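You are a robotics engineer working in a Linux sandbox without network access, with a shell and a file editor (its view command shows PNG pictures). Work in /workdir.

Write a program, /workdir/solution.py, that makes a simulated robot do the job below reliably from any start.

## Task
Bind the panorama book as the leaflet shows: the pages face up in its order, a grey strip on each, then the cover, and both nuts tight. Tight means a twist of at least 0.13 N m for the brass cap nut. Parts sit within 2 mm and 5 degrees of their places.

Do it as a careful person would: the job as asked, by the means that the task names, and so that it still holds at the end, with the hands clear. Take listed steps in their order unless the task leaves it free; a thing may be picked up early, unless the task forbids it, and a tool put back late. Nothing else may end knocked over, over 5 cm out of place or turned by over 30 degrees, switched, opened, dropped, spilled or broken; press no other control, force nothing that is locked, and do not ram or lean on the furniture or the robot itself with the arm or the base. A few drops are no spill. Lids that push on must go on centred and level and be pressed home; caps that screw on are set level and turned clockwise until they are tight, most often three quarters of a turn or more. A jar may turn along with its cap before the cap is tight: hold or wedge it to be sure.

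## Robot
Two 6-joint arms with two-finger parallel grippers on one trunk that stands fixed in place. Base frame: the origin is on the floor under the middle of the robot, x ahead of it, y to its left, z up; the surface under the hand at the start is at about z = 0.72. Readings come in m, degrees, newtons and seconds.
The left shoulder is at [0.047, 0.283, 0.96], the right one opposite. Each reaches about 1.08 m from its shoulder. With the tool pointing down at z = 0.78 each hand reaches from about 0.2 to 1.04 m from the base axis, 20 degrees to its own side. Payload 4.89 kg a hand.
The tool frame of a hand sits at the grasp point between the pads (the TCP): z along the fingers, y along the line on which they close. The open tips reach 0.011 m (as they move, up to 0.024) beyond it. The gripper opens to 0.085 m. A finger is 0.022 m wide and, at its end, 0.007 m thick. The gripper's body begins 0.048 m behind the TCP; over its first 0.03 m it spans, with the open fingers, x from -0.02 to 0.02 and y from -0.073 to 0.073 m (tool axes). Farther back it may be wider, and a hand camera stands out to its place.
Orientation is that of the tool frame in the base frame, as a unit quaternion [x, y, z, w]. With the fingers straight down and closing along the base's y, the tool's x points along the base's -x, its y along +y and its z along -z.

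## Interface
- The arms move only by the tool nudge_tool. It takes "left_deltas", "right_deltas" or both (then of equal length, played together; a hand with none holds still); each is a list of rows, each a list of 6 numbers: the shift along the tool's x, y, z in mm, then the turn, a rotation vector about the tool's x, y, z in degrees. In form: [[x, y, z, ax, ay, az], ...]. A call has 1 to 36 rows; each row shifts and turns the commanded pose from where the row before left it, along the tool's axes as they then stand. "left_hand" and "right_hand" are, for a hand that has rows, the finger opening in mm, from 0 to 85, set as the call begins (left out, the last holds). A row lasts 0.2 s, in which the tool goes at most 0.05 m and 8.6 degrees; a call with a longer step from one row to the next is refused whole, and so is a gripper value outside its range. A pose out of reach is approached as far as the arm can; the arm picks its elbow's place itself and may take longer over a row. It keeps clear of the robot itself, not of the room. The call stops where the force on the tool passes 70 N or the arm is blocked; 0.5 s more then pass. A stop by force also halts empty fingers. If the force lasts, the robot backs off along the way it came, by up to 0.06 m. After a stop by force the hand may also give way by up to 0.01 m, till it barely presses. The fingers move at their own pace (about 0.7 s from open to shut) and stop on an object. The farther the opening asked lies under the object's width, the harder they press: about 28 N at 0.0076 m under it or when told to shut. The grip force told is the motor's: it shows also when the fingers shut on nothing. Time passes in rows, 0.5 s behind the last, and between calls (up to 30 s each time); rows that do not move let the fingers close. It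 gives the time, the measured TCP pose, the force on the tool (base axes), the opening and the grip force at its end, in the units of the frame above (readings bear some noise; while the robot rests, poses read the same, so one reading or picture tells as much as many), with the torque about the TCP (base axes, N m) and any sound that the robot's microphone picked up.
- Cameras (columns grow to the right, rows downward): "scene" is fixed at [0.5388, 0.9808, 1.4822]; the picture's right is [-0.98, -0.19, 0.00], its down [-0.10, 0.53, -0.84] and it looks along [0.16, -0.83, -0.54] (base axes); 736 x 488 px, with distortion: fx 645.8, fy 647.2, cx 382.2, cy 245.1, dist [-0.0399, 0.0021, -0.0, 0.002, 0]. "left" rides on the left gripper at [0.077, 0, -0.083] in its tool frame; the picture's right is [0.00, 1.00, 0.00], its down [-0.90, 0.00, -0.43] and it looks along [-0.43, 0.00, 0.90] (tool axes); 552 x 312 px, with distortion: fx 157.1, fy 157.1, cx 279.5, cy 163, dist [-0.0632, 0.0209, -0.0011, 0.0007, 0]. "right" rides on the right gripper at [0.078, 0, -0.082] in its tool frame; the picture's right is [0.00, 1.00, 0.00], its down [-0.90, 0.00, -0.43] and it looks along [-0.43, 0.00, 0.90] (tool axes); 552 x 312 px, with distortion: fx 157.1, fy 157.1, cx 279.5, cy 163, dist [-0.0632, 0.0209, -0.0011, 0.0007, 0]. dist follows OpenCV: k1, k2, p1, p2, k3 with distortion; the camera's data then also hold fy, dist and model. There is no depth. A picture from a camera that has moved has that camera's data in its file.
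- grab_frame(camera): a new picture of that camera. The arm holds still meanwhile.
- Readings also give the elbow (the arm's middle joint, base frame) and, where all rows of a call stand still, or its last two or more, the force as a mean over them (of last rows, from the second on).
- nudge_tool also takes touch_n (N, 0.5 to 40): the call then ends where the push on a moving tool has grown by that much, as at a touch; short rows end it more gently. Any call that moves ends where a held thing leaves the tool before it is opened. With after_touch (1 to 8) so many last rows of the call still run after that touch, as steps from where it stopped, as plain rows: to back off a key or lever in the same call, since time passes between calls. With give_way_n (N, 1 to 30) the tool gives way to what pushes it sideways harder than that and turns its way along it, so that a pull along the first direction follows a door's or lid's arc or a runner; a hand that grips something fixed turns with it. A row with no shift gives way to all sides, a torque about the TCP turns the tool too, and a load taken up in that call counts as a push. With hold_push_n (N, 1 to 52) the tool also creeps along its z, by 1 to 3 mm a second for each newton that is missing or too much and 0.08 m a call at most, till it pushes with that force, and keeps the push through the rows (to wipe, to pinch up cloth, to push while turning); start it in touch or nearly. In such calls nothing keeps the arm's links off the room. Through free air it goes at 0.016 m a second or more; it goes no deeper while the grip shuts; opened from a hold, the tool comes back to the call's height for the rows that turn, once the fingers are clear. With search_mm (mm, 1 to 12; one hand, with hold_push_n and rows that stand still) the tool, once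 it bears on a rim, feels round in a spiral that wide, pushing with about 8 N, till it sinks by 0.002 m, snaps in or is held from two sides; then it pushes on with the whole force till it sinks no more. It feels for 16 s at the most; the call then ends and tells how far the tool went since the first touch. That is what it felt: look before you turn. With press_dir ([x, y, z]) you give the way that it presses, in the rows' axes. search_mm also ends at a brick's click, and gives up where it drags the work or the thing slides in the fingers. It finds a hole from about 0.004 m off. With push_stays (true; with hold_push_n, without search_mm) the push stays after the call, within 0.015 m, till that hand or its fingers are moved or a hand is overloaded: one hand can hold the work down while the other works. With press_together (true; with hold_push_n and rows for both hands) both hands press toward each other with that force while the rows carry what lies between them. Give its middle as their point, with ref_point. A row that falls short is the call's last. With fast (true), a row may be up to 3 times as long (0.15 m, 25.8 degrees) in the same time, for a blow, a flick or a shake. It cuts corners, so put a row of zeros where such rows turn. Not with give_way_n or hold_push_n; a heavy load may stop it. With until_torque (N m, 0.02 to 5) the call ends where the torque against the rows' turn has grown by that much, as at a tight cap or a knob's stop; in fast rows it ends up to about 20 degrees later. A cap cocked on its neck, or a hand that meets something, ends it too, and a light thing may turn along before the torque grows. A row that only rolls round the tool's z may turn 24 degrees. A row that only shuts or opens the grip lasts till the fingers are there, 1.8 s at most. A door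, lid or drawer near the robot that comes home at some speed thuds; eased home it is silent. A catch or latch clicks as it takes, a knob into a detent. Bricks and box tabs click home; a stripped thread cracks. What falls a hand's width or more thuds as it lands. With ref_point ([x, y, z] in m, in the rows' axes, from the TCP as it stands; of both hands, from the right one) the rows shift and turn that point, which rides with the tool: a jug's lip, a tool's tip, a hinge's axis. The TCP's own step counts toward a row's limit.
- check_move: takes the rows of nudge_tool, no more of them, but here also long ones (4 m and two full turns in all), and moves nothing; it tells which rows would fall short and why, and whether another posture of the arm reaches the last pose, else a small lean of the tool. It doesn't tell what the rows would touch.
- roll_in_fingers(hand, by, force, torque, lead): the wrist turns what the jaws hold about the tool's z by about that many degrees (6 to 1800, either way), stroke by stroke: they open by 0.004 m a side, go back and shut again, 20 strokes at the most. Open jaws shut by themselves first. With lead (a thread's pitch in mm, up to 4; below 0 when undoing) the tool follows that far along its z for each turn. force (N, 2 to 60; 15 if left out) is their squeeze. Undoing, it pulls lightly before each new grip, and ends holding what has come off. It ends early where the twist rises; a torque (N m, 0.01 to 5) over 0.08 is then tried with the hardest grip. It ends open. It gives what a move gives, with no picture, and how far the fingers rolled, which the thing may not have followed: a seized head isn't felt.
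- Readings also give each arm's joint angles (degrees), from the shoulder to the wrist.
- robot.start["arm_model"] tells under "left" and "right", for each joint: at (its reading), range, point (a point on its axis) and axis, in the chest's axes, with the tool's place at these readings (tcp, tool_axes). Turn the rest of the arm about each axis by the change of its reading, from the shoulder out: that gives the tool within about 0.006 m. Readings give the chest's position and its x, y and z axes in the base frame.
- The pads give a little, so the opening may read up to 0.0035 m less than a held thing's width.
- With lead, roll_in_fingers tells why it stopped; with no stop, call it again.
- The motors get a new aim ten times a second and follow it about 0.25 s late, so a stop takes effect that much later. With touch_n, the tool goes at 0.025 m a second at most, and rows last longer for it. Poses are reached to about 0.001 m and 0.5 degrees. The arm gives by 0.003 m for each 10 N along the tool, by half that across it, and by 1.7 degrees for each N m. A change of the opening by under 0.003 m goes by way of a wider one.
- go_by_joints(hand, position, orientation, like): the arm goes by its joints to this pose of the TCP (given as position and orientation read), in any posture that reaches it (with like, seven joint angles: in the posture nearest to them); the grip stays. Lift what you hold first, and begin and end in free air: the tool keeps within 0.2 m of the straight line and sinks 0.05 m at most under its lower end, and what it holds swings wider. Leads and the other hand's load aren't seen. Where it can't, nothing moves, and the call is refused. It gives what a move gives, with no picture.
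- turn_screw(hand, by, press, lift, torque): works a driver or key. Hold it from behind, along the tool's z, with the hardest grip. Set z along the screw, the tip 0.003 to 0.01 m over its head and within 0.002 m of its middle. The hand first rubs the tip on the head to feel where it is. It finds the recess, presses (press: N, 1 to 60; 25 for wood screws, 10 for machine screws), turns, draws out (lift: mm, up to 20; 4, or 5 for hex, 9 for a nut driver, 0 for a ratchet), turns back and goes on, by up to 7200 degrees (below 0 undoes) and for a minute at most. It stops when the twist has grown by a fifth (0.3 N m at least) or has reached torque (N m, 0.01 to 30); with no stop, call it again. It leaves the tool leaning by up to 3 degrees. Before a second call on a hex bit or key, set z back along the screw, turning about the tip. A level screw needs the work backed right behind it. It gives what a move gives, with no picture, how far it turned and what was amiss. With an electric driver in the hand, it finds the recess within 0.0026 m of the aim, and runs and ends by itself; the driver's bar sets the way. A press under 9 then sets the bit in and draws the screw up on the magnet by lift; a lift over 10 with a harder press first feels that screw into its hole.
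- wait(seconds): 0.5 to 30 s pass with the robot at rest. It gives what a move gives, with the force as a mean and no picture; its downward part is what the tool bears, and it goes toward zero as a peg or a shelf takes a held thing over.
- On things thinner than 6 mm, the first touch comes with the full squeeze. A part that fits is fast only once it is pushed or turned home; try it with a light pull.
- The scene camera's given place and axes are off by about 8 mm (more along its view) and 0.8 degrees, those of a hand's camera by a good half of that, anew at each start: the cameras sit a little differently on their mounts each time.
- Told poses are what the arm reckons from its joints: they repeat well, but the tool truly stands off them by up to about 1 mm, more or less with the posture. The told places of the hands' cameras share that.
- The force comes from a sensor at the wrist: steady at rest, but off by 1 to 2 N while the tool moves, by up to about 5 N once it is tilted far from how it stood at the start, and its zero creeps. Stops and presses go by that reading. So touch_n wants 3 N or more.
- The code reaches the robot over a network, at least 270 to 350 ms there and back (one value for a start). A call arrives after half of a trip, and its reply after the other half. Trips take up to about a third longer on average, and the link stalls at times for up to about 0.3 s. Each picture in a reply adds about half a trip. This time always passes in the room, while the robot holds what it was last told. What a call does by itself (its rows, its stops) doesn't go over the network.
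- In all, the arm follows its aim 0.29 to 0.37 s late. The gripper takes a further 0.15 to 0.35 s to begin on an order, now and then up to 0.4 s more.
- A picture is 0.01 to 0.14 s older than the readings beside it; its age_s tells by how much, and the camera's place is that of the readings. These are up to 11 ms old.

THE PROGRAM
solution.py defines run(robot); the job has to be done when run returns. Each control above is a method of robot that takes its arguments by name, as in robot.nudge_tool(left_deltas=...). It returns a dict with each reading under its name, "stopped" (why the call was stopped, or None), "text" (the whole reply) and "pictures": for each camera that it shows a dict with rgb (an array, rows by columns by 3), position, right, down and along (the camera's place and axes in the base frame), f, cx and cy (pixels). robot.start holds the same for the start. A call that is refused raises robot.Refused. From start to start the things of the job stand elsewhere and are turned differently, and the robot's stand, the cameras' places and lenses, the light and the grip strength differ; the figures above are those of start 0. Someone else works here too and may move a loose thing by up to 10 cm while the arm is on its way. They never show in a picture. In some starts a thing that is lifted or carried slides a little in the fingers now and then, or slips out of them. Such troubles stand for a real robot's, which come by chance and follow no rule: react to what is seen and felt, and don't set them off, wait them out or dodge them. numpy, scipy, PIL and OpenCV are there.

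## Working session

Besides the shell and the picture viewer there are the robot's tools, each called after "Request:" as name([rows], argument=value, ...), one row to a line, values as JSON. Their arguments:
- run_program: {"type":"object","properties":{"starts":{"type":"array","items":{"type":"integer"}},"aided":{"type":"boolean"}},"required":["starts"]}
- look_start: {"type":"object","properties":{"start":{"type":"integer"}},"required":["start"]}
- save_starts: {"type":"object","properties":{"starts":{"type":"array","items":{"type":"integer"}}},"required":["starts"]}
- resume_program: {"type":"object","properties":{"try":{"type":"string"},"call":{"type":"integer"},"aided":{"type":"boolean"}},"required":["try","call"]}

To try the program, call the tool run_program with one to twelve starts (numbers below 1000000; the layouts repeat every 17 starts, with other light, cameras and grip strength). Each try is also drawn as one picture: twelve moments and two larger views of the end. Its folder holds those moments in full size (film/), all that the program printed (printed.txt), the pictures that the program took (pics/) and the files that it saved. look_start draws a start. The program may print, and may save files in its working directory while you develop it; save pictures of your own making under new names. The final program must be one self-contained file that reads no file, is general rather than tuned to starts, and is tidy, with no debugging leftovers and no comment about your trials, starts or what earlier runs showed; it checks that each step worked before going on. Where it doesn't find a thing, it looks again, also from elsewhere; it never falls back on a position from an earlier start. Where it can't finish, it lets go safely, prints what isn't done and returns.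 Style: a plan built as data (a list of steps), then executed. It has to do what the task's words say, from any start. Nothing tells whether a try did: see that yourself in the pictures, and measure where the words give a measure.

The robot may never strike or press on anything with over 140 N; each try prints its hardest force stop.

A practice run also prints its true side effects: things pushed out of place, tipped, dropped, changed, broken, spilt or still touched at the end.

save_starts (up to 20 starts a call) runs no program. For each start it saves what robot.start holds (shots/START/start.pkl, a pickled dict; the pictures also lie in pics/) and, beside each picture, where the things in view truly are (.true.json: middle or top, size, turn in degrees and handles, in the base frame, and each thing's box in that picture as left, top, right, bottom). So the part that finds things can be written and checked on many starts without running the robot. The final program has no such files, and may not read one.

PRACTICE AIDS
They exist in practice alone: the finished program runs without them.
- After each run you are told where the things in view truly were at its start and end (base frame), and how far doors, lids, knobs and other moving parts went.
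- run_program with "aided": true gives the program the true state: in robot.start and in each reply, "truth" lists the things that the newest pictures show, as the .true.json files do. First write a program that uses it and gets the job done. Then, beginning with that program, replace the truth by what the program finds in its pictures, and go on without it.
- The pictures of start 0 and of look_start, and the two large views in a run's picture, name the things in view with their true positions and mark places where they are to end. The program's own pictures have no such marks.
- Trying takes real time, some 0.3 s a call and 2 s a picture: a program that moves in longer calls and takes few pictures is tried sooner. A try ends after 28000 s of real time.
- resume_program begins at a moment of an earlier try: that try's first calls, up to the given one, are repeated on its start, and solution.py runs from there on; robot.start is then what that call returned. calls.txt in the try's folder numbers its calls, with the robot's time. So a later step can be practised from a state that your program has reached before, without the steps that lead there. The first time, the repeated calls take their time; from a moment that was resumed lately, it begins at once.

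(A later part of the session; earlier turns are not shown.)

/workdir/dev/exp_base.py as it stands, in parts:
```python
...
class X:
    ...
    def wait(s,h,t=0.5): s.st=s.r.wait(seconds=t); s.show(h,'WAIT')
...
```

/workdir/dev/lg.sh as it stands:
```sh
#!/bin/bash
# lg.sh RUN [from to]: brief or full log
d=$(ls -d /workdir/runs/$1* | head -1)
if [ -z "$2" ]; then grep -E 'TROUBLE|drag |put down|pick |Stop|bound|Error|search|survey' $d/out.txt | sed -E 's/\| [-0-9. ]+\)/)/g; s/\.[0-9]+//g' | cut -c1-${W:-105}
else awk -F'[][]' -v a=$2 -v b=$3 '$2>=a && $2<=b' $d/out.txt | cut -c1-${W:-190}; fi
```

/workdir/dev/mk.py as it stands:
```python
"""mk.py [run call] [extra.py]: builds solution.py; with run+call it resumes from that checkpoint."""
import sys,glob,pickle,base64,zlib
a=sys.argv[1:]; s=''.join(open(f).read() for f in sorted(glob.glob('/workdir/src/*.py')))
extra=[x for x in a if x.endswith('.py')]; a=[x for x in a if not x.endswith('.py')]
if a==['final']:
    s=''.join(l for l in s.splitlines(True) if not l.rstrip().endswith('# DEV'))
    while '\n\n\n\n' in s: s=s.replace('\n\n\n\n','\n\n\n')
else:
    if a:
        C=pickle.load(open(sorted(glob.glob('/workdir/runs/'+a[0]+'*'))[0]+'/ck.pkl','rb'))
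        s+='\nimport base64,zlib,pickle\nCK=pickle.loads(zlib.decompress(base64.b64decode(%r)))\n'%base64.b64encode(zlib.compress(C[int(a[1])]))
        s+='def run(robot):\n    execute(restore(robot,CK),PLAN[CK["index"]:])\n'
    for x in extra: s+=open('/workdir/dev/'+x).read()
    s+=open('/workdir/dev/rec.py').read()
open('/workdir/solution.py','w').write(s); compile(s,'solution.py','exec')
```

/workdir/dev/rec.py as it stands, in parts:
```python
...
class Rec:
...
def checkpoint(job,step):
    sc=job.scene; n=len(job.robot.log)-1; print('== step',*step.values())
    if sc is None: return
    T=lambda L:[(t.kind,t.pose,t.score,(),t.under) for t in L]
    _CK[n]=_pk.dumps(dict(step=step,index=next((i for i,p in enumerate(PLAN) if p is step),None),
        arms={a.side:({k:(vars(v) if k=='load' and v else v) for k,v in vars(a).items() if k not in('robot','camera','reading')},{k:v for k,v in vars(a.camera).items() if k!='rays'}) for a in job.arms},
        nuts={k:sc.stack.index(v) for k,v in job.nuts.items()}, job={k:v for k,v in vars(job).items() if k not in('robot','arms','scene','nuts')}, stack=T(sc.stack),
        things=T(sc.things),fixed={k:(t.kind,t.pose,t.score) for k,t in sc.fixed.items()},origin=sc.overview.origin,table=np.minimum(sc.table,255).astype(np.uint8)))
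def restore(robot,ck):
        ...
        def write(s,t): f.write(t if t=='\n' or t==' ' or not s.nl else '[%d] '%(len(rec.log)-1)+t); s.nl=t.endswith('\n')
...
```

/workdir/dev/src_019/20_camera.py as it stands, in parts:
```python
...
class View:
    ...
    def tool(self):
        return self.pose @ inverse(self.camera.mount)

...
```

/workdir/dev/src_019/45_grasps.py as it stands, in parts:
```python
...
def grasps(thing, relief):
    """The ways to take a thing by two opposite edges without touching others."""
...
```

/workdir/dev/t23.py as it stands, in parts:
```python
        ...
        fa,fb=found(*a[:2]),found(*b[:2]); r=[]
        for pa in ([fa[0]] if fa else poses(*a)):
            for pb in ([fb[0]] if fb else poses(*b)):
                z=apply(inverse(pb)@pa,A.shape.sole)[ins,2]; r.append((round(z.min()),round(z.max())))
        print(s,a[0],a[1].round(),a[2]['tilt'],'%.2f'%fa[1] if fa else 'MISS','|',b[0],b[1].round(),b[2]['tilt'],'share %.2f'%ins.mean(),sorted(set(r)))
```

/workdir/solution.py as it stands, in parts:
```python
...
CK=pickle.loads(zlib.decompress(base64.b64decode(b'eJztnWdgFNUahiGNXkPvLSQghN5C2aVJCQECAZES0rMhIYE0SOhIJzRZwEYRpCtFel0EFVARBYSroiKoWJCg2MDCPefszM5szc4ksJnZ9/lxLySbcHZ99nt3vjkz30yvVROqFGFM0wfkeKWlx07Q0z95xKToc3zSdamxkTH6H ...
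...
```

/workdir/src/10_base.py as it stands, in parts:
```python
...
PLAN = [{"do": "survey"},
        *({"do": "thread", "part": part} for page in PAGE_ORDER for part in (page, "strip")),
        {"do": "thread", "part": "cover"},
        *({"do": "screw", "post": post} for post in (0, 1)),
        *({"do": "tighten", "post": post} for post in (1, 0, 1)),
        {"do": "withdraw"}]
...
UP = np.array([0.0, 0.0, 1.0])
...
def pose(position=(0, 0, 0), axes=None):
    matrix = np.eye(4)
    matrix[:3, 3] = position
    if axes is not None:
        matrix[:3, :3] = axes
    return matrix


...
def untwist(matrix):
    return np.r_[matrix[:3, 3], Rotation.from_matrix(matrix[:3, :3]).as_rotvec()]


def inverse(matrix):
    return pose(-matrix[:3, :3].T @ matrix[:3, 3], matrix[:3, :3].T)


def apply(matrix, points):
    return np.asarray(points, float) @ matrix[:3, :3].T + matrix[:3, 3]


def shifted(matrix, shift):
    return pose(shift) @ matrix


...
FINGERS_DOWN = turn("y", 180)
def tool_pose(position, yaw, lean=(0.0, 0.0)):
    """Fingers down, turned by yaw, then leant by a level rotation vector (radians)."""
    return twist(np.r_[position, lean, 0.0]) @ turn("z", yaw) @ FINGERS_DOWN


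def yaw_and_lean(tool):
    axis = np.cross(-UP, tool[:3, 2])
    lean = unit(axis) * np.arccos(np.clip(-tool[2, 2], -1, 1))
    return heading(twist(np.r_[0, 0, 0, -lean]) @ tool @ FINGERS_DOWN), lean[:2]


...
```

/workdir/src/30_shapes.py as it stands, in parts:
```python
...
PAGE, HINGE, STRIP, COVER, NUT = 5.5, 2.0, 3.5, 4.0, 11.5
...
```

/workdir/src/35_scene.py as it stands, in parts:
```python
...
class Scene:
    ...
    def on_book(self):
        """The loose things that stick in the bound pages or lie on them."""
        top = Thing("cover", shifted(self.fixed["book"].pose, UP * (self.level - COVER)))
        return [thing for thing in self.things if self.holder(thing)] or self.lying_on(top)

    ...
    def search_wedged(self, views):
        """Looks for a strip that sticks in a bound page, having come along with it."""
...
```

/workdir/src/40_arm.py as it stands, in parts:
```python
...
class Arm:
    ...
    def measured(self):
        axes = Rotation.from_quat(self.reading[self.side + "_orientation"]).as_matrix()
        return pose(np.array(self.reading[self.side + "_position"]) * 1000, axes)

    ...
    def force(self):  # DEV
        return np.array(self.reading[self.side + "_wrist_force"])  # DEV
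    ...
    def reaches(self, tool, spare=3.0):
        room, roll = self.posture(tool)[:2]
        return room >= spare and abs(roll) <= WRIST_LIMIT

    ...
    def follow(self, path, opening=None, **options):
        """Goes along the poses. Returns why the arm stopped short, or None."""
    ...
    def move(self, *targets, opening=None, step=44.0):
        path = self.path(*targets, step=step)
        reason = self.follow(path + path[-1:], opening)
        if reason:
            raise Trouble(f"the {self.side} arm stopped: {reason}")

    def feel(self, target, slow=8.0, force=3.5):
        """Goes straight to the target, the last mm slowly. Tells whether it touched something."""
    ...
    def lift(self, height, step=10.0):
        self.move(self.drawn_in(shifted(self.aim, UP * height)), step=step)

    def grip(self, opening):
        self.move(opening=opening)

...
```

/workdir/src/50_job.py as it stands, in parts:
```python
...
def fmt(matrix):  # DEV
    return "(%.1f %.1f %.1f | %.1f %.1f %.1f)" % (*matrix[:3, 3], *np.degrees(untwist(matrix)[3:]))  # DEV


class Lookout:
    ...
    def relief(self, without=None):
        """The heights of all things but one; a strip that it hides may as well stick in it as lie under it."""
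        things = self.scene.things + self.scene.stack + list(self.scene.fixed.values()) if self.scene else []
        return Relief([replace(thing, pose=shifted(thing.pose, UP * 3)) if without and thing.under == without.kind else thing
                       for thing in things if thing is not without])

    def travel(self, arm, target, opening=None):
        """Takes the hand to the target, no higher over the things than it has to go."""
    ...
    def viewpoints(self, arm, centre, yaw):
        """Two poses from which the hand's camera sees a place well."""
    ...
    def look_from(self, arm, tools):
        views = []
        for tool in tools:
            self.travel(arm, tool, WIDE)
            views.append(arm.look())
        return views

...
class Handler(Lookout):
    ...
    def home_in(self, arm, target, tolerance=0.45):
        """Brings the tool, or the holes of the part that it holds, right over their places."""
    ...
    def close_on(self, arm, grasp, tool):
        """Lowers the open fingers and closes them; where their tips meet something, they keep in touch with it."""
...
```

```bash
cd /workdir; W=130 dev/lg.sh 020_start34 | head -24; python3 dev/rl.py truth 020_start34 11 22 32 42 | sed "s/('[rybpcn][a-z]*',[^)]*),//g"; python3 dev/rl.py show 020_start34 9 11 22 24 32 34
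```

```text
[9] pick strip right (826 -76 752 ) 0 cost 3 w 16/26 True (61 -0 24 )
[17] TROUBLE the strip does not come out of the page
[22] pick strip right (819 -76 754 ) 0 cost 0 w 16/26 True (28 -0 25 )
[27] TROUBLE the fingers came down on something
[32] pick strip right (820 -76 752 ) 0 cost 1 w 16/26 False (40 0 22 )
[37] TROUBLE the fingers came down on something
[42] pick strip right (816 -74 747 ) 0 cost 2 w 16/26 False (48 0 23 )
[47] TROUBLE the fingers came down on something
[52] pick strip right (820 -75 754 ) 0 cost 3 w 16/26 False (61 0 24 )
[98] put down strip (677 -103 737 ) roll -0 raised 0
[122] TROUBLE the holes did not take the posts
[128] pick strip left (589 80 720 ) 0 cost 0 w 16/26 True (23 0 25 )
[145] TROUBLE the left arm stopped: stopped in row 1 (left hand): the held thing left the tool; the commanded pose is now the meas
[164] pick strip left (665 54 725 ) 0 cost 0 w 16/26 True (-13 0 25 )
[206] put down strip (679 -33 737 ) roll -0 raised 0
[229] TROUBLE the holes did not take the posts
[234] pick strip right (679 -33 737 ) 0 cost 0 w 16/26 False (-0 0 22 )
[270] put down strip (678 -43 737 ) roll -0 raised 0
[293] TROUBLE the holes did not take the posts
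[295] Stopped: the holes did not take the posts. Not done: thread strip
11 [ ('strip', 666, 56, 728, -18, 13),  ('strip', 827, -77, 755, 134, 1), ('green', 840, -50, 755, -90, 0), ('strip', 860, -50, 745, 90, 0),  ('strip', 589, 82, 722, 78, 0),  ('strip', 860, -50, 750, 90, 0),    ('book', 840, -50, 757, -90, 0)]
22 [ ('strip', 666, 56, 728, -18, 13),  ('strip', 820, -76, 756, 148, 1), ('green', 825, -47, 757, -76, 2), ('strip', 844, -41, 747, 104, 2),  ('strip', 589, 82, 722, 78, 0),  ('strip', 845, -42, 752, 104, 2),    ('book', 825, -47, 759, -76, 2)]
32 [ ('strip', 666, 56, 728, -18, 13),  ('strip', 821, -76, 756, 148, 1), ('green', 826, -47, 757, -76, 2), ('strip', 845, -41, 747, 104, 2),  ('strip', 589, 82, 722, 78, 0),  ('strip', 846, -42, 752, 104, 2),    ('book', 826, -46, 759, -76, 2)]
42 [ ('strip', 666, 56, 728, -18, 13),  ('strip', 821, -76, 756, 148, 1), ('green', 827, -47, 757, -76, 2), ('strip', 846, -41, 747, 104, 2),  ('strip', 589, 82, 722, 78, 0),  ('strip', 846, -42, 752, 104, 2),    ('book', 826, -46, 759, -76, 2)]
```

View /workdir/v/a.png

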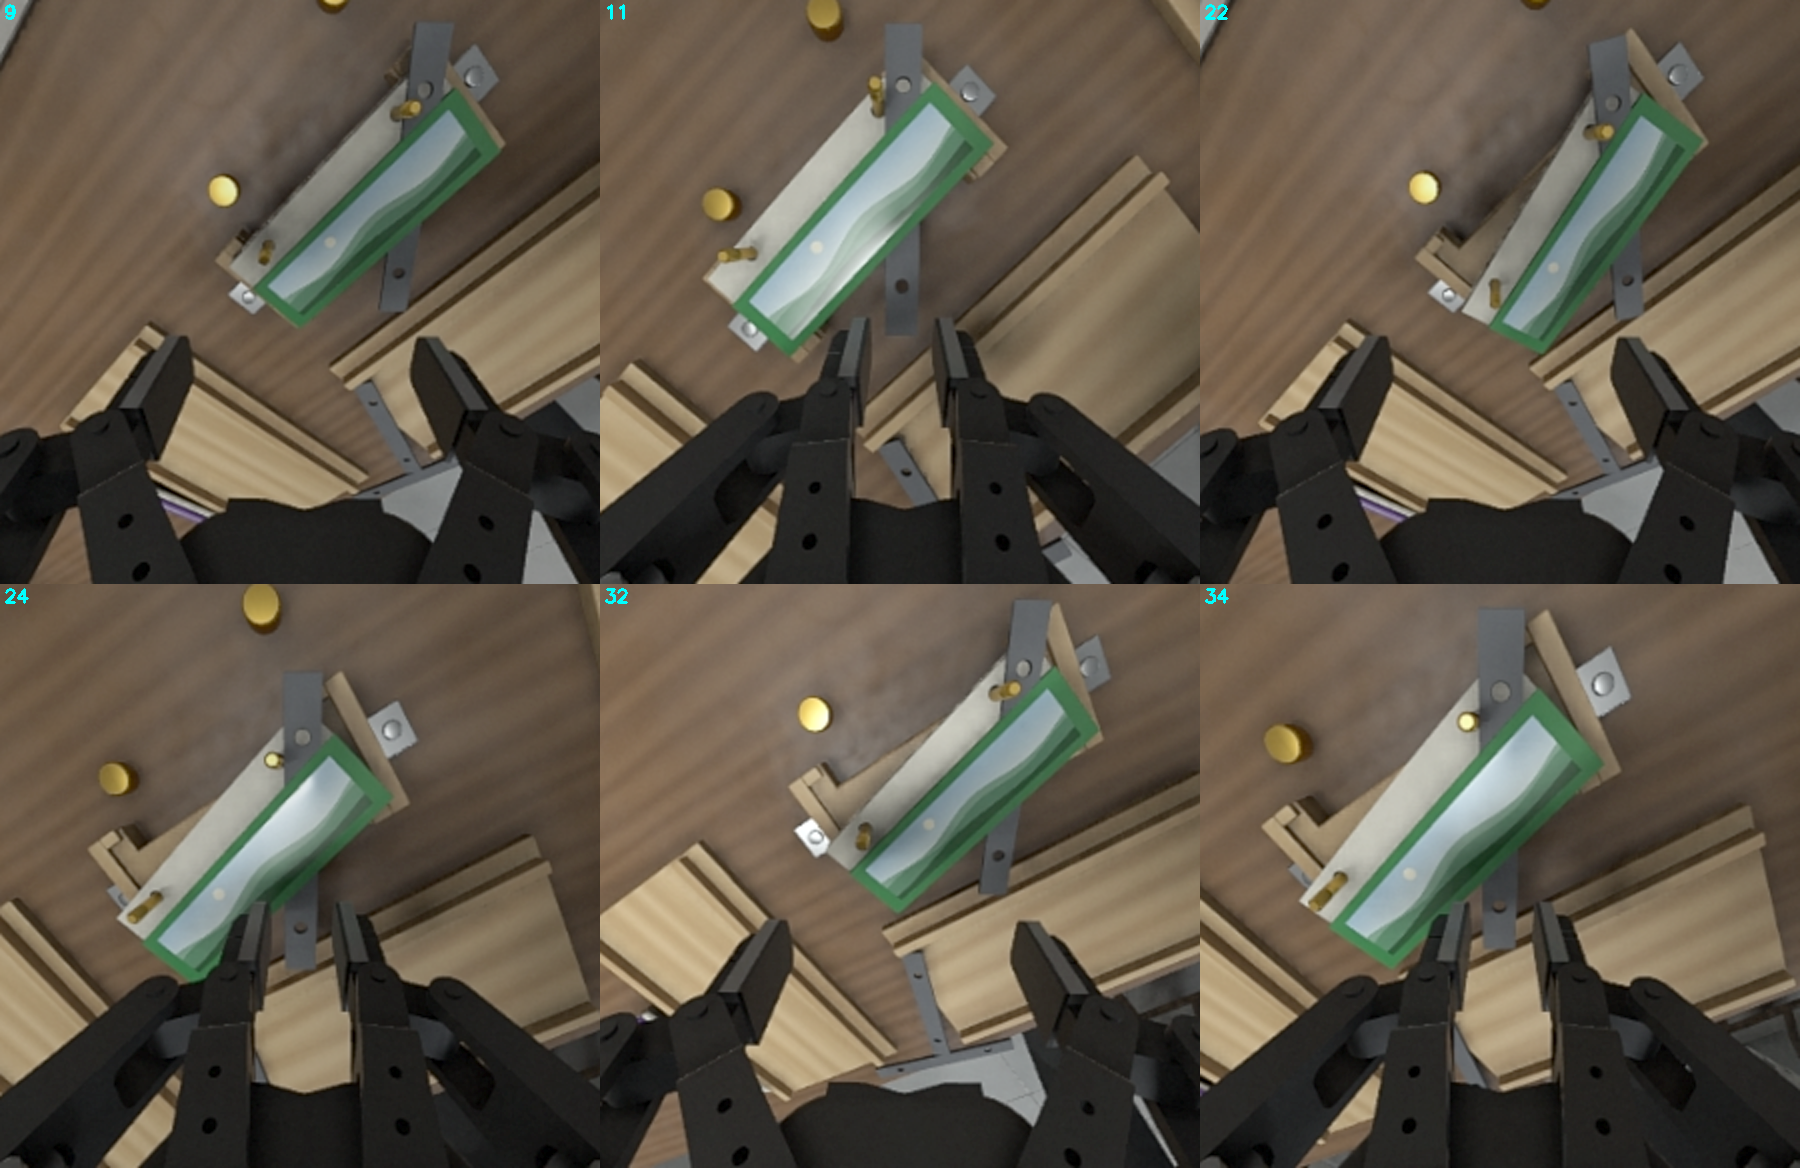

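```bash
cd /workdir/dev; cat > e6.py <<'E'

def rel(job):
    T=job.robot.grab_frame(camera="scene").get("truth") or []
    return [(t["name"][:5],[round(c*1000) for c in t["centre"]],t["yaw"],t["tilt"]) for t in T if t["name"].startswith(("green","back")) or ("spacer" in t["name"] and t["centre"][2]>0.7525)]
def run(robot):
    job=restore(robot,CK); R,Lf=job.arms
    job.scene.search_wedged(job.look_from(R,job.viewpoints(R,job.scene.stack[-1].centre,yaw_and_lean(R.aim)[0])))
    strip=job.scene.on_book()[0]; page=job.scene.stack[-1]
    G=[g for g in grasps(strip,job.relief(strip)) if g.tool[1,3]<-100 and R.reaches(g.tool,6) and g.tool[1,0]<0]
    g=min(G,key=lambda g:g.cost); print(g.cost,fmt(inverse(strip.pose)@g.tool@FINGERS_DOWN),g.opening,g.lands)
    job.travel(R,g.tool@pose((0,0,-25)),g.opening); job.home_in(R,g.tool@pose((0,0,-18)),0.5); job.close_on(R,g,g.tool); R.grip(0)
    print('grip',R.opening,R.reading['right_grip_force'])
    pt=apply(page.pose,(-35,-5,PAGE)); tool=tool_pose(pt,-90,np.radians(25)*np.array([-1.0,0]))@pose((0,0,-24-4))
    print(fmt(tool),tool[:3,2],tool[:3,0],Lf.reaches(tool))
    Lf.move(shifted(tool,(0,150,90)),shifted(tool,UP*20),opening=0)
    print('feel',Lf.feel(shifted(tool,-UP*10),slow=14),fmt(Lf.measured()))
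    Lf.follow([Lf.aim]*6,hold_push_n=25,push_stays=True,press_dir=(Lf.aim[:3,:3].T@-UP).tolist()); print('press',Lf.force,fmt(Lf.measured()))
    print(rel(job))
    checkpoint(job,PLAN[CK["index"]])
    d=strip.pose[:3,0]*np.sign(strip.pose[:3,0]@(g.tool-strip.pose)[:3,3]); p0=R.measured()
    for k in range(14):
        s=R.follow([R.aim,shifted(R.aim,d*1.5),shifted(R.aim,d*1.5),shifted(R.aim,d*1.5)])
        print(k,s,(R.measured()-p0)[:3,3].round(1),R.force,Lf.force,'%.1f'%R.opening)
        if s or np.linalg.norm(R.force)>45: break
    print(rel(job))
E
cd ..; python3 dev/mk.py 019_start34 202 e6.py
```

```text
(no output)
```

Request:
resume_program(try="019_start34", call=202, aided=true)

```text
start 34: the program ran to its end; ended at 478 s after 25 calls; force stops 0; side effects: wa strip is still touched; wa page green is still touched; picture: runs/021_start34/film.png
truly, at the start (base frame, m): red album page middle [0.666, -0.019, 0.74], turned 8.0 degrees; spacer strip middle [0.666, 0.055, 0.728], turned -18.0 degrees; yellow album page middle [0.768, -0.318, 0.74], turned -91.0 degrees; spacer strip middle [0.94, 0.146, 0.729], turned -92.0 degrees; green album page middle [0.912, 0.135, 0.734], turned 49.0 degrees; spacer strip middle [0.679, -0.068, 0.739], turned -1.0 degrees; blue album page middle [0.903, -0.306, 0.733], turned 75.0 degrees; spacer strip middle [0.589, 0.082, 0.722], turned 78.0 degrees; purple album page middle [0.724, 0.275, 0.732], turned -174.0 degrees; spacer strip middle [0.733, -0.116, 0.739], turned -124.0 degrees; front album cover middle [0.665, -0.355, 0.737], turned 79.0 degrees; brass cap nut middle [0.92, -0.115, 0.726], turned -41.0 degrees; brass cap nut middle [0.898, -0.004, 0.726], turned 76.0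 degrees; page rest middle [0.755, 0.185, 0.728], turned -90.0 degrees; cover rest middle [0.768, -0.318, 0.728], turned -91.0 degrees; strip rest middle [0.679, -0.068, 0.728], turned -1.0 degrees
truly, at the end (base frame, m): red album page middle [0.841, -0.051, 0.744], turned -90.0 degrees; spacer strip middle [0.666, 0.056, 0.728], turned -18.0 degrees; yellow album page middle [0.841, -0.051, 0.749], turned -90.0 degrees; spacer strip middle [0.829, -0.079, 0.754], turned 134.0 degrees; green album page middle [0.841, -0.051, 0.754], turned -90.0 degrees; spacer strip middle [0.861, -0.051, 0.744], turned 90.0 degrees; blue album page middle [0.903, -0.306, 0.733], turned 75.0 degrees; spacer strip middle [0.589, 0.082, 0.722], turned 78.0 degrees; purple album page middle [0.724, 0.275, 0.732], turned -174.0 degrees; spacer strip middle [0.861, -0.052, 0.75], turned 90.0 degrees; front album cover middle [0.665, -0.355, 0.737], turned 79.0 degrees; brass cap nut middle [0.92, -0.115, 0.726], turned -41.0 degrees; brass cap nut middle [0.898, -0.004, 0.726], turned 76.0 degrees; back album cover middle [0.841, -0.051, 0.757], turned -90.0 degrees; strip rest middle [0.679, -0.068, 0.728], turned -1.0 degrees; page rest middle [0.755, 0.185, 0.728], turned -90.0 degrees
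  -0.6] [-6.9  0.8 24.4] 15.9
[25] [('space', [829, -79, 754], 134.0, 1), ('green', [841, -51, 754], -90.0, 0), ('back ', [841, -51, 757], -90.0, 0)]
 real 77 cpu 1
```

```bash
cd /workdir; grep -v -E 'home|wedged\?' runs/021_start34/out.txt | cut -c1-200
```

```text
[5] 4.20455061983471 (-66.8 -0.0 25.3 | 0.0 -16.0 0.0) 26.0 True
[11]   no touch (-0.0 -0.6 2.4 | -0.2 0.3 0.1) growth 0.5
[13] grip 15.9 22.2
[13] (834.6 -4.5 782.1 | 113.4 113.4 -25.1) [ 0.   -0.42 -0.91] [-0.    0.91 -0.42] True
[15] feel True (833.3 -4.8 783.7 | 113.5 113.4 -25.3)
[16] press [-6.9  0.8 24.4] (833.4 -4.4 782.8 | 113.5 112.8 -25.4)
[17] [('space', [827, -77, 754], 133.0, 1), ('green', [840, -50, 755], -90.0, 0), ('back ', [840, -50, 757], -90.0, 0)]
[17] == step thread strip
[18] 0 None [ 0.1 -0.4 -1.1] [0.9 1.5 0.4] [-6.9  0.8 24.4] 15.9
[19] 1 None [ 0.8 -0.3 -1. ] [-0.9  2.5  0. ] [-6.9  0.8 24.4] 15.9
[20] 2 None [ 1.5 -0.6 -0.9] [-2.6  4.1 -0.3] [-6.9  0.8 24.4] 15.9
[21] 3 None [ 2.  -0.7 -1. ] [-4.8  5.6 -0.1] [-6.9  0.8 24.4] 15.9
[22] 4 None [ 2.2 -1.2 -1.1] [-6.6  7.1 -0.3] [-6.9  0.8 24.4] 15.9
[23] 5 None [ 2.3 -1.5 -1.1] [-8.3  9.4 -0.4] [-6.9  0.8 24.4] 15.9
[24] 6 fell short [ 2.5 -1.6 -1.2] [-11.1  10.3  -0.6] [-6.9  0.8 24.4] 15.9
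[25] [('space', [829, -79, 754], 134.0, 1), ('green', [841, -51, 754], -90.0, 0), ('back ', [841, -51, 757], -90.0, 0)]
```

```bash
cd /workdir/dev; python3 - <<'E'
s=open('e6.py').read()
s=s[:s.index("    d=strip.pose[:3,0]*np.sign")]
s+='''    d=strip.pose[:3,0]*np.sign(strip.pose[:3,0]@(g.tool-strip.pose)[:3,3]); p0=R.measured(); a0=R.aim
    def go(target,tag,n=2):
        path=R.path(target,step=3.0)+[target]*n
        st=[untwist(inverse(a)@b) for a,b in zip(path,path[1:])]
        R.reading=robot.nudge_tool(right_deltas=[np.r_[x[:3],np.degrees(x[3:])].round(4).tolist() for x in st]); R.aim=target
        print(tag,R.reading['stopped'],(R.measured()-p0)[:3,3].round(1),np.degrees(untwist(R.measured()@inverse(p0))[3:]).round(1),R.force,R.reading['right_ft_torque'],R.reading['left_wrist_force'],'%.1f'%R.opening)
        if R.reading['stopped']: raise SystemExit
    EXPERIMENT
'''
open('e6_base.py','w').write(s)
open('e6.py','w').write(s.replace('EXPERIMENT','''for k in (9,12,15,18,21,24,27,30):
        go(shifted(a0,d*k),k,6)
        if np.linalg.norm(R.force)>55: break
    print(rel(job))'''))
E
cd ..; python3 dev/mk.py 019_start34 202 e6.py
```

```text
(no output)
```

Request:
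resume_program(try="019_start34", call=202, aided=true)

```text
start 34: the program ran to its end; ended at 489 s after 28 calls; force stops 0; side effects: wa strip is still touched; wa page green is still touched; picture: runs/022_start34/film.png
truly, at the start (base frame, m): red album page middle [0.666, -0.019, 0.74], turned 8.0 degrees; spacer strip middle [0.666, 0.055, 0.728], turned -18.0 degrees; yellow album page middle [0.768, -0.318, 0.74], turned -91.0 degrees; spacer strip middle [0.94, 0.146, 0.729], turned -92.0 degrees; green album page middle [0.912, 0.135, 0.734], turned 49.0 degrees; spacer strip middle [0.679, -0.068, 0.739], turned -1.0 degrees; blue album page middle [0.903, -0.306, 0.733], turned 75.0 degrees; spacer strip middle [0.589, 0.082, 0.722], turned 78.0 degrees; purple album page middle [0.724, 0.275, 0.732], turned -174.0 degrees; spacer strip middle [0.733, -0.116, 0.739], turned -124.0 degrees; front album cover middle [0.665, -0.355, 0.737], turned 79.0 degrees; brass cap nut middle [0.92, -0.115, 0.726], turned -41.0 degrees; brass cap nut middle [0.898, -0.004, 0.726], turned 76.0 degrees; page rest middle [0.755, 0.185, 0.728], turned -90.0 degrees; cover rest middle [0.768, -0.318, 0.728], turned -91.0 degrees; strip rest middle [0.679, -0.068, 0.728], turned -1.0 degrees
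truly, at the end (base frame, m): red album page middle [0.841, -0.051, 0.744], turned -90.0 degrees; spacer strip middle [0.666, 0.056, 0.728], turned -18.0 degrees; yellow album page middle [0.841, -0.052, 0.749], turned -90.0 degrees; spacer strip middle [0.83, -0.08, 0.754], turned 134.0 degrees; green album page middle [0.841, -0.052, 0.754], turned -90.0 degrees; blue album page middle [0.903, -0.306, 0.733], turned 75.0 degrees; spacer strip middle [0.589, 0.082, 0.722], turned 78.0 degrees; purple album page middle [0.724, 0.275, 0.732], turned -174.0 degrees; front album cover middle [0.665, -0.355, 0.737], turned 79.0 degrees; brass cap nut middle [0.92, -0.115, 0.726], turned -41.0 degrees; brass cap nut middle [0.898, -0.004, 0.726], turned 76.0 degrees; back album cover middle [0.841, -0.051, 0.757], turned -90.0 degrees; strip rest middle [0.679, -0.068, 0.728], turned -1.0 degrees; page rest middle [0.755, 0.185, 0.728], turned -90.0 degrees; cover rest middle [0.768, -0.318, 0.728], turned -91.0 degrees; album leaflet middle [1.12, -0.051, 0.853], turned -93.0 degrees
0.07] [-2.3, -3.8, 24.3] 15.9
[28] [('space', [830, -80, 754], 134.0, 1), ('green', [841, -52, 754], -90.0, 0), ('back ', [841, -51, 757], -90.0, 0)]
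 real 111 cpu 1
```

```bash
cd /workdir; grep -v -E 'home|wedged\?' runs/022_start34/out.txt | tail -n +7 | cut -c1-200
```

```text
[19] [('space', [827, -77, 754], 134.0, 1), ('green', [840, -50, 754], -90.0, 0), ('back ', [840, -50, 757], -90.0, 0)]
[19] == step thread strip
[20] 9 None [ 2.2 -1.5 -0.3] [-0.1  0.4  0.2] [-9.8  9.2  0.3] [0.22, 0.13, -0.03] [-4.3, -2.2, 24.9] 15.9
[21] 12 None [ 2.6 -2.  -0.2] [0.2 0.6 0.3] [-13.7  11.9   0.3] [0.33, 0.24, -0.02] [-3.5, -3.3, 24.4] 15.9
[22] 15 None [ 3.1 -2.5 -0.3] [0.6 1.  0.3] [-17.8  16.6   0.9] [0.48, 0.38, -0.06] [-2.5, -4.2, 24.1] 15.9
[23] 18 None [ 6.2 -5.8 -0.5] [0.5 0.9 0.3] [-15.9  14.2  -0.2] [0.38, 0.34, -0.04] [-2.3, -3.9, 24.0] 15.9
[24] 21 None [ 8.3 -7.9 -0.6] [0.4 0.8 0.3] [-14.3  13.4   1. ] [0.46, 0.31, -0.07] [-2.3, -3.8, 24.1] 15.9
[25] 24 None [ 10.8 -10.8  -0.8] [0.4 0.7 0.2] [-13.1  12.5   0.1] [0.36, 0.21, -0.07] [-2.6, -3.6, 24.6] 15.9
[26] 27 None [ 13.3 -12.7  -0.5] [0.3 0.6 0.2] [-13.   11.5  -0.2] [0.4, 0.22, -0.07] [-2.3, -3.9, 24.8] 15.9
[27] 30 None [ 14.5 -14.2  -0.8] [0.4 0.8 0.3] [-15.6  12.9   1.3] [0.49, 0.3, -0.07] [-2.3, -3.8, 24.3] 15.9
[28] [('space', [830, -80, 754], 134.0, 1), ('green', [841, -52, 754], -90.0, 0), ('back ', [841, -51, 757], -90.0, 0)]
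```

```bash
cd /workdir/dev; python3 - <<'E'
s=open('e6_base.py').read()
s=s.replace('g.tool[1,0]<0]','g.tool[1,0]<0]').replace('hold_push_n=25','hold_push_n=35')
open('e6.py','w').write(s.replace('EXPERIMENT','''side=np.cross(UP,d); side*=-np.sign(side[1])
    for k in (4,8,12,16,20,24,28,32,36,40):
        go(shifted(a0,side*k),k,3)
        if k%12==0: print(rel(job))
        if np.linalg.norm(R.force)>50: break
    print(rel(job))'''))
E
cd ..; python3 dev/mk.py 019_start34 202 e6.py
```

```text
(no output)
```

Request:
resume_program(try="019_start34", call=202, aided=true)

```text
start 34: the program ran to its end; ended at 478 s after 24 calls; force stops 0; side effects: wa strip is still touched; wa page green is still touched; picture: runs/023_start34/film.png
truly, at the start (base frame, m): red album page middle [0.666, -0.019, 0.74], turned 8.0 degrees; spacer strip middle [0.666, 0.055, 0.728], turned -18.0 degrees; yellow album page middle [0.768, -0.318, 0.74], turned -91.0 degrees; spacer strip middle [0.94, 0.146, 0.729], turned -92.0 degrees; green album page middle [0.912, 0.135, 0.734], turned 49.0 degrees; spacer strip middle [0.679, -0.068, 0.739], turned -1.0 degrees; blue album page middle [0.903, -0.306, 0.733], turned 75.0 degrees; spacer strip middle [0.589, 0.082, 0.722], turned 78.0 degrees; purple album page middle [0.724, 0.275, 0.732], turned -174.0 degrees; spacer strip middle [0.733, -0.116, 0.739], turned -124.0 degrees; front album cover middle [0.665, -0.355, 0.737], turned 79.0 degrees; brass cap nut middle [0.92, -0.115, 0.726], turned -41.0 degrees; brass cap nut middle [0.898, -0.004, 0.726], turned 76.0 degrees; page rest middle [0.755, 0.185, 0.728], turned -90.0 degrees; cover rest middle [0.768, -0.318, 0.728], turned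 -91.0 degrees; strip rest middle [0.679, -0.068, 0.728], turned -1.0 degrees
truly, at the end (base frame, m): red album page middle [0.84, -0.05, 0.744], turned -91.0 degrees; spacer strip middle [0.666, 0.056, 0.728], turned -18.0 degrees; yellow album page middle [0.84, -0.051, 0.749], turned -91.0 degrees; spacer strip middle [0.827, -0.078, 0.755], turned 131.0 degrees; green album page middle [0.84, -0.051, 0.755], turned -91.0 degrees; spacer strip middle [0.86, -0.051, 0.745], turned 89.0 degrees; blue album page middle [0.903, -0.306, 0.733], turned 75.0 degrees; spacer strip middle [0.589, 0.082, 0.722], turned 78.0 degrees; purple album page middle [0.724, 0.275, 0.732], turned -174.0 degrees; spacer strip middle [0.86, -0.051, 0.75], turned 89.0 degrees; front album cover middle [0.665, -0.355, 0.737], turned 79.0 degrees; brass cap nut middle [0.92, -0.115, 0.726], turned -41.0 degrees; brass cap nut middle [0.898, -0.004, 0.726], turned 76.0 degrees; back album cover middle [0.84, -0.051, 0.758], turned -90.0 degrees; strip rest middle [0.679, -0.068, 0.728], turned -1.0 degrees; page rest middle [0.755, 0.185, 0.728], turned -90.0 degrees
ft the tool; the commanded pose is now the measured one [-4.2 -4.7  0.7] [ 1.3 -3.2 -1.8] [ 8.3  3.1 -0.5] [0.31, 0.04, -0.34] [-8.7, 0.0, 34.5] 16.5
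 real 68 cpu 1
```

```bash
cd /workdir; grep -v -E 'home|wedged\?' runs/023_start34/out.txt | tail -n +7 | cut -c1-200
```

```text
[17] [('space', [827, -77, 754], 133.0, 1), ('green', [840, -50, 754], -90.0, 0), ('back ', [840, -50, 757], -90.0, 0)]
[17] == step thread strip
[18] 4 None [-1.5 -1.8 -0.6] [-0.1 -0.4 -0.4] [8.9 3.8 0.1] [0.14, -0.14, -0.34] [-10.1, 0.5, 35.0] 15.9
[19] 8 None [-2.4 -2.8 -0.5] [ 0.1 -1.  -0.6] [17.6  9.6 -0.4] [0.23, -0.26, -0.41] [-9.5, -0.8, 35.5] 15.9
[20] 12 None [-3.3 -3.4 -0.4] [ 0.4 -1.4 -0.8] [25.5 14.9 -1.2] [0.29, -0.46, -0.49] [-10.3, -0.8, 35.7] 16.5
[21] [('space', [826, -78, 754], 132.0, 1), ('green', [839, -51, 754], -91.0, 0), ('back ', [840, -51, 757], -91.0, 0)]
[22] 16 None [-4.  -4.1  0. ] [ 0.6 -2.  -0.9] [32.6 20.2 -3.4] [0.3, -0.53, -0.59] [-9.9, -0.6, 36.7] 15.9
[23] 20 None [-4.8 -4.9  0.5] [ 0.9 -2.5 -1. ] [40.9 27.  -3.6] [0.44, -0.76, -0.71] [-10.4, -0.6, 37.1] 15.9
[24] 24 stopped in row 3 (right hand): the held thing left the tool; the commanded pose is now the measured one [-4.2 -4.7  0.7] [ 1.3 -3.2 -1.8] [ 8.3  3.1 -0.5] [0.31, 0.04, -0.34] [-8.7, 0.0, 34.5]
```

```bash
cd /workdir/dev; cat > e7.py <<'E'

def run(robot):
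    job=restore(robot,CK); R,Lf=job.arms; page=job.scene.stack[-1]; book=job.books['left']
    for tag,pt,yaw in (('block',apply(book,(-76,0,10)),0),('page',apply(page.pose,(-10,-9,PAGE)),0)):
        tool=tool_pose(pt+UP*24,yaw if tag=='block' else 90)
        job.travel(Lf,shifted(tool,UP*40),0); job.home_in(Lf,shifted(tool,UP*10),1.0); Lf.feel(shifted(tool,-UP*5),slow=14); o=[]
        for f in (5,15,30,50,30,15,5):
            Lf.follow([Lf.aim]*10,hold_push_n=f); Lf.aim=Lf.measured(); o.append((round(Lf.force[2]),round(Lf.measured()[2,3]-tool[2,3],2)))
        print(tag,o); Lf.lift(30)
E
cd ..; python3 dev/mk.py 019_start34 202 e7.py
```

```text
(no output)
```

Request:
resume_program(try="019_start34", call=202)

```text
start 34: the program ran to its end; ended at 489 s after 26 calls; force stops 0; side effects: none; picture: runs/024_start34/film.png
truly, at the start (base frame, m): red album page middle [0.666, -0.019, 0.74], turned 8.0 degrees; spacer strip middle [0.666, 0.055, 0.728], turned -18.0 degrees; yellow album page middle [0.768, -0.318, 0.74], turned -91.0 degrees; spacer strip middle [0.94, 0.146, 0.729], turned -92.0 degrees; green album page middle [0.912, 0.135, 0.734], turned 49.0 degrees; spacer strip middle [0.679, -0.068, 0.739], turned -1.0 degrees; blue album page middle [0.903, -0.306, 0.733], turned 75.0 degrees; spacer strip middle [0.589, 0.082, 0.722], turned 78.0 degrees; purple album page middle [0.724, 0.275, 0.732], turned -174.0 degrees; spacer strip middle [0.733, -0.116, 0.739], turned -124.0 degrees; front album cover middle [0.665, -0.355, 0.737], turned 79.0 degrees; brass cap nut middle [0.92, -0.115, 0.726], turned -41.0 degrees; brass cap nut middle [0.898, -0.004, 0.726], turned 76.0 degrees; page rest middle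 [0.755, 0.185, 0.728], turned -90.0 degrees; cover rest middle [0.768, -0.318, 0.728], turned -91.0 degrees; strip rest middle [0.679, -0.068, 0.728], turned -1.0 degrees
truly, at the end (base frame, m): red album page middle [0.841, -0.05, 0.744], turned -90.0 degrees; spacer strip middle [0.666, 0.056, 0.728], turned -18.0 degrees; yellow album page middle [0.841, -0.051, 0.749], turned -90.0 degrees; spacer strip middle [0.828, -0.078, 0.755], turned 134.0 degrees; green album page middle [0.841, -0.051, 0.755], turned -90.0 degrees; spacer strip middle [0.589, 0.082, 0.722], turned 78.0 degrees; purple album page middle [0.724, 0.275, 0.732], turned -174.0 degrees; front album cover middle [0.665, -0.355, 0.737], turned 79.0 degrees; brass cap nut middle [0.92, -0.115, 0.726], turned -41.0 degrees; brass cap nut middle [0.898, -0.004, 0.726], turned 76.0 degrees; back album cover middle [0.84, -0.051, 0.757], turned -90.0 degrees; strip rest middle [0.679, -0.068, 0.728], turned -1.0 degrees; page rest middle [0.755, 0.185, 0.728], turned -90.0 degrees; album leaflet middle [1.12, -0.051, 0.853], turned -93.0 degrees; cover rest middle [0.768, -0.318, 0.728], turned -91.0 degrees
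 [[-0.3, 0.9, 26.5]]
[17]     home [[-0.3, 0.8, 0.3]]
[25] page [(5, 0.24), (14, 0.04), (29, -0.16), (50, -0.26), (31, -0.16), (14, 0.14), (7, 0.34)]
 real 106 cpu 1
```

```bash
cd /workdir; grep -v -E 'home|wedged\?' runs/024_start34/out.txt | cut -c1-200; cd dev; sed -i 's/for pa in (\[fa\[0\]\] if fa else poses(\*a))/for pa in poses(*a)/; s/for pb in (\[fb\[0\]\] if fb else poses(\*b))/for pb in poses(*b)/; s/sorted(set(r)))/sorted(set(x for x in r if x[1]-x[0]<=1)))/' t23.py; python3 t23.py | sed 's/np.float64//g'
```

```text
[12] block [(5, 1.14), (15, 0.94), (29, 0.64), (50, 0.44), (29, 0.74), (14, 0.94), (4, 0.84)]
[25] page [(5, 0.24), (14, 0.04), (29, -0.16), (50, -0.26), (31, -0.16), (14, 0.14), (7, 0.34)]
0 strip [940. 146. 729.] 13 0.46 | green [912. 135. 734.] 13 share 0.52 [(-9, -9), (-9, -8), (0, 1), (1, 1), (1, 2)]
1 strip [825. -98. 738.] 14 0.69 | yellow [ 708. -128.  733.] 8 share 0.09 [(1, 2), (2, 3), (9, 10)]
2 strip [685. -84. 739.] 0 0.30 | yellow [ 677. -109.  742.] 4 share 0.51 [(-4, -3), (-1, 0)]
3 strip [700. 122. 731.] 8 0.48 | green [662. 146. 740.] 0 share 0.38 []
7 strip [ 713. -121.  730.] 16 0.43 | yellow [717. -84. 740.] 15 share 0.20 [(-18, -18), (-18, -17), (0, 1), (1, 1), (2, 3)]
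8 strip [667. 149. 735.] 16 MISS | red [707. 144. 742.] 16 share 0.70 [(-8, -8), (-8, -7), (-7, -7), (-4, -4), (-4, -3)]
8 strip [711. -96. 739.] 0 0.42 | purple [698. -70. 742.] 2 share 0.53 [(-3, -3), (-1, -1)]
9 strip [ 871. -326.  730.] 0 0.34 | yellow [ 870. -364.  740.] 0 share 0.44 [(-9, -9)]
10 strip [ 752. -237.  741.] 10 0.59 | blue [ 797. -278.  738.] 9 share 0.28 [(-5, -4), (-4, -4), (-4, -3), (11, 12), (12, 12), (12, 13)]
11 strip [935. 134. 722.] 0 0.63 | red [944. 204. 725.] 2 share 0.14 [(-3, -3), (-3, -2), (-2, -2), (-2, -1), (-1, -1)]
11 strip [704. -81. 739.] 0 0.56 | green [728. -23. 739.] 1 share 0.37 [(0, 0), (1, 1), (2, 2)]
13 strip [640.  24. 737.] 6 MISS | red [680. -16. 742.] 6 share 0.29 [(-11, -10), (-10, -10), (-10, -9), (-9, -9), (-9, -8), (0, 1), (1, 1), (1, 2), (2, 2), (2, 3)]
13 strip [631. -62. 738.] 7 MISS | red [680. -16. 742.] 6 share 0.53 []
13 strip [920.   4. 728.] 5 0.59 | green [872.  93. 737.] 5 share 0.14 [(-17, -16), (-16, -16), (-16, -15), (-14, -13), (-13, -12), (-4, -3), (-3, -2), (-1, 0), (0, 0), (1, 1)]
14 strip [628. 190. 738.] 8 0.67 | red [736. 235. 734.] 8 share 0.16 [(-4, -3), (-3, -3), (-3, -2), (-2, -2), (12, 12), (13, 13), (13, 14)]
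15 strip [924. -32. 723.] 1 0.56 | green [934.  63. 723.] 1 share 0.31 [(-1, -1), (0, 0), (0, 1), (1, 1), (1, 2), (2, 2), (3, 3)]
16 strip [ 670. -167.  738.] 7 MISS | yellow [ 677. -159.  741.] 7 share 0.69 [(-4, -3), (-3, -3), (-1, -1), (-1, 0)]
```

```bash
cd /workdir/dev; python3 - <<'E'
s=open('e6_base.py').read()
s=s.replace('hold_push_n=25','hold_push_n=35')
open('e6.py','w').write(s.replace('EXPERIMENT','''side=np.cross(UP,d); side*=-np.sign(side[1])
    def rest(n):
        for _ in range(n):
            R.reading=robot.wait(seconds=30); print('  wait',(R.measured()-p0)[:3,3].round(1),R.force,R.reading['left_wrist_force'],rel(job)[:2])
    go(shifted(a0,d*9),'pull',3); rest(3)
    go(a0,'back',3)
    go(shifted(a0,side*16),'side',3); rest(4)'''))
E
cd ..; python3 dev/mk.py 019_start34 202 e6.py
```

```text
(no output)
```

Request:
resume_program(try="019_start34", call=202, aided=true)

```text
start 34: the program ran to its end; ended at 692 s after 34 calls; force stops 0; side effects: wa strip is still touched; wa page green is still touched; picture: runs/025_start34/film.png
truly, at the start (base frame, m): red album page middle [0.666, -0.019, 0.74], turned 8.0 degrees; spacer strip middle [0.666, 0.055, 0.728], turned -18.0 degrees; yellow album page middle [0.768, -0.318, 0.74], turned -91.0 degrees; spacer strip middle [0.94, 0.146, 0.729], turned -92.0 degrees; green album page middle [0.912, 0.135, 0.734], turned 49.0 degrees; spacer strip middle [0.679, -0.068, 0.739], turned -1.0 degrees; blue album page middle [0.903, -0.306, 0.733], turned 75.0 degrees; spacer strip middle [0.589, 0.082, 0.722], turned 78.0 degrees; purple album page middle [0.724, 0.275, 0.732], turned -174.0 degrees; spacer strip middle [0.733, -0.116, 0.739], turned -124.0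 degrees; front album cover middle [0.665, -0.355, 0.737], turned 79.0 degrees; brass cap nut middle [0.92, -0.115, 0.726], turned -41.0 degrees; brass cap nut middle [0.898, -0.004, 0.726], turned 76.0 degrees; page rest middle [0.755, 0.185, 0.728], turned -90.0 degrees; cover rest middle [0.768, -0.318, 0.728], turned -91.0 degrees; strip rest middle [0.679, -0.068, 0.728], turned -1.0 degrees
truly, at the end (base frame, m): red album page middle [0.84, -0.05, 0.744], turned -91.0 degrees; spacer strip middle [0.666, 0.056, 0.728], turned -18.0 degrees; yellow album page middle [0.84, -0.051, 0.749], turned -91.0 degrees; spacer strip middle [0.827, -0.084, 0.755], turned 128.0 degrees; green album page middle [0.84, -0.051, 0.755], turned -92.0 degrees; spacer strip middle [0.86, -0.051, 0.745], turned 89.0 degrees; blue album page middle [0.903, -0.306, 0.733], turned 75.0 degrees; spacer strip middle [0.589, 0.082, 0.722], turned 78.0 degrees; purple album page middle [0.724, 0.275, 0.732], turned -174.0 degrees; spacer strip middle [0.86, -0.051, 0.75], turned 89.0 degrees; front album cover middle [0.665, -0.355, 0.737], turned 79.0 degrees; brass cap nut middle [0.92, -0.115, 0.726], turned -41.0 degrees; brass cap nut middle [0.898, -0.004, 0.726], turned 76.0 degrees; back album cover middle [0.84, -0.051, 0.757], turned -91.0 degrees; strip rest middle [0.679, -0.068, 0.728], turned -1.0 degrees; page rest middle [0.755, 0.185, 0.728], turned -90.0 degrees
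 1)]
[34]   wait [ -4.5 -11.1   1. ] [24.5  2.9 -0.8] [-6.1, -1.2, 34.9] [('space', [827, -84, 755], 128.0, 1), ('green', [840, -51, 755], -92.0, 1)]
 real 485 cpu 2
```

```bash
cd /workdir; grep -v -E 'home|wedged\?' runs/025_start34/out.txt | tail -n +7 | cut -c1-200
```

```text
[17] [('space', [827, -77, 754], 133.0, 1), ('green', [840, -50, 754], -91.0, 0), ('back ', [840, -50, 757], -90.0, 0)]
[17] == step thread strip
[18] pull None [ 2.2 -1.3 -0.6] [0.1 0.3 0.2] [-9.7 10.3  0.1] [0.29, 0.03, -0.03] [-5.9, -1.7, 33.0] 15.9
[20]   wait [ 3.1 -3.1 -0.6] [-6.7  6.4 -0.5] [-5.0, -2.6, 34.1] [('space', [830, -80, 754], 133.0, 1), ('green', [841, -51, 754], -90.0, 0)]
[22]   wait [ 3.8 -4.1 -0.5] [-5.1  5.1 -0.7] [-4.8, -2.5, 33.7] [('space', [831, -80, 754], 133.0, 1), ('green', [841, -51, 754], -90.0, 0)]
[24]   wait [ 4.3 -4.8 -0.5] [-3.6  3.6 -0.7] [-4.9, -2.4, 33.4] [('space', [831, -81, 754], 133.0, 1), ('green', [841, -51, 754], -90.0, 0)]
[25] back None [ 2.  -4.2 -0.3] [-0.5 -0.4 -0.4] [  6.5 -10.2  -0.1] [0.09, -0.1, -0.22] [-6.7, -0.6, 35.0] 15.9
[26] side None [-1.5 -6.1  0.6] [ 0.3 -2.5 -1.1] [37.  16.2 -3.4] [0.22, -0.72, -0.62] [-8.8, -1.5, 36.5] 15.9
[28]   wait [-3.9 -8.7  1.1] [27.8  9.  -1.1] [-7.0, -0.9, 35.4] [('space', [828, -81, 755], 128.0, 1), ('green', [840, -51, 755], -92.0, 1)]
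[30]   wait [-3.8 -9.7  1.1] [27.6  6.3 -1.1] [-6.6, -1.1, 35.1] [('space', [828, -82, 756], 128.0, 1), ('green', [840, -51, 755], -92.0, 1)]
[32]   wait [ -4.  -10.1   1.1] [27.1  5.1 -0.6] [-5.9, -1.1, 34.7] [('space', [828, -83, 756], 128.0, 1), ('green', [840, -51, 755], -92.0, 1)]
[34]   wait [ -4.5 -11.1   1. ] [24.5  2.9 -0.8] [-6.1, -1.2, 34.9] [('space', [827, -84, 755], 128.0, 1), ('green', [840, -51, 755], -92.0, 1)]
```

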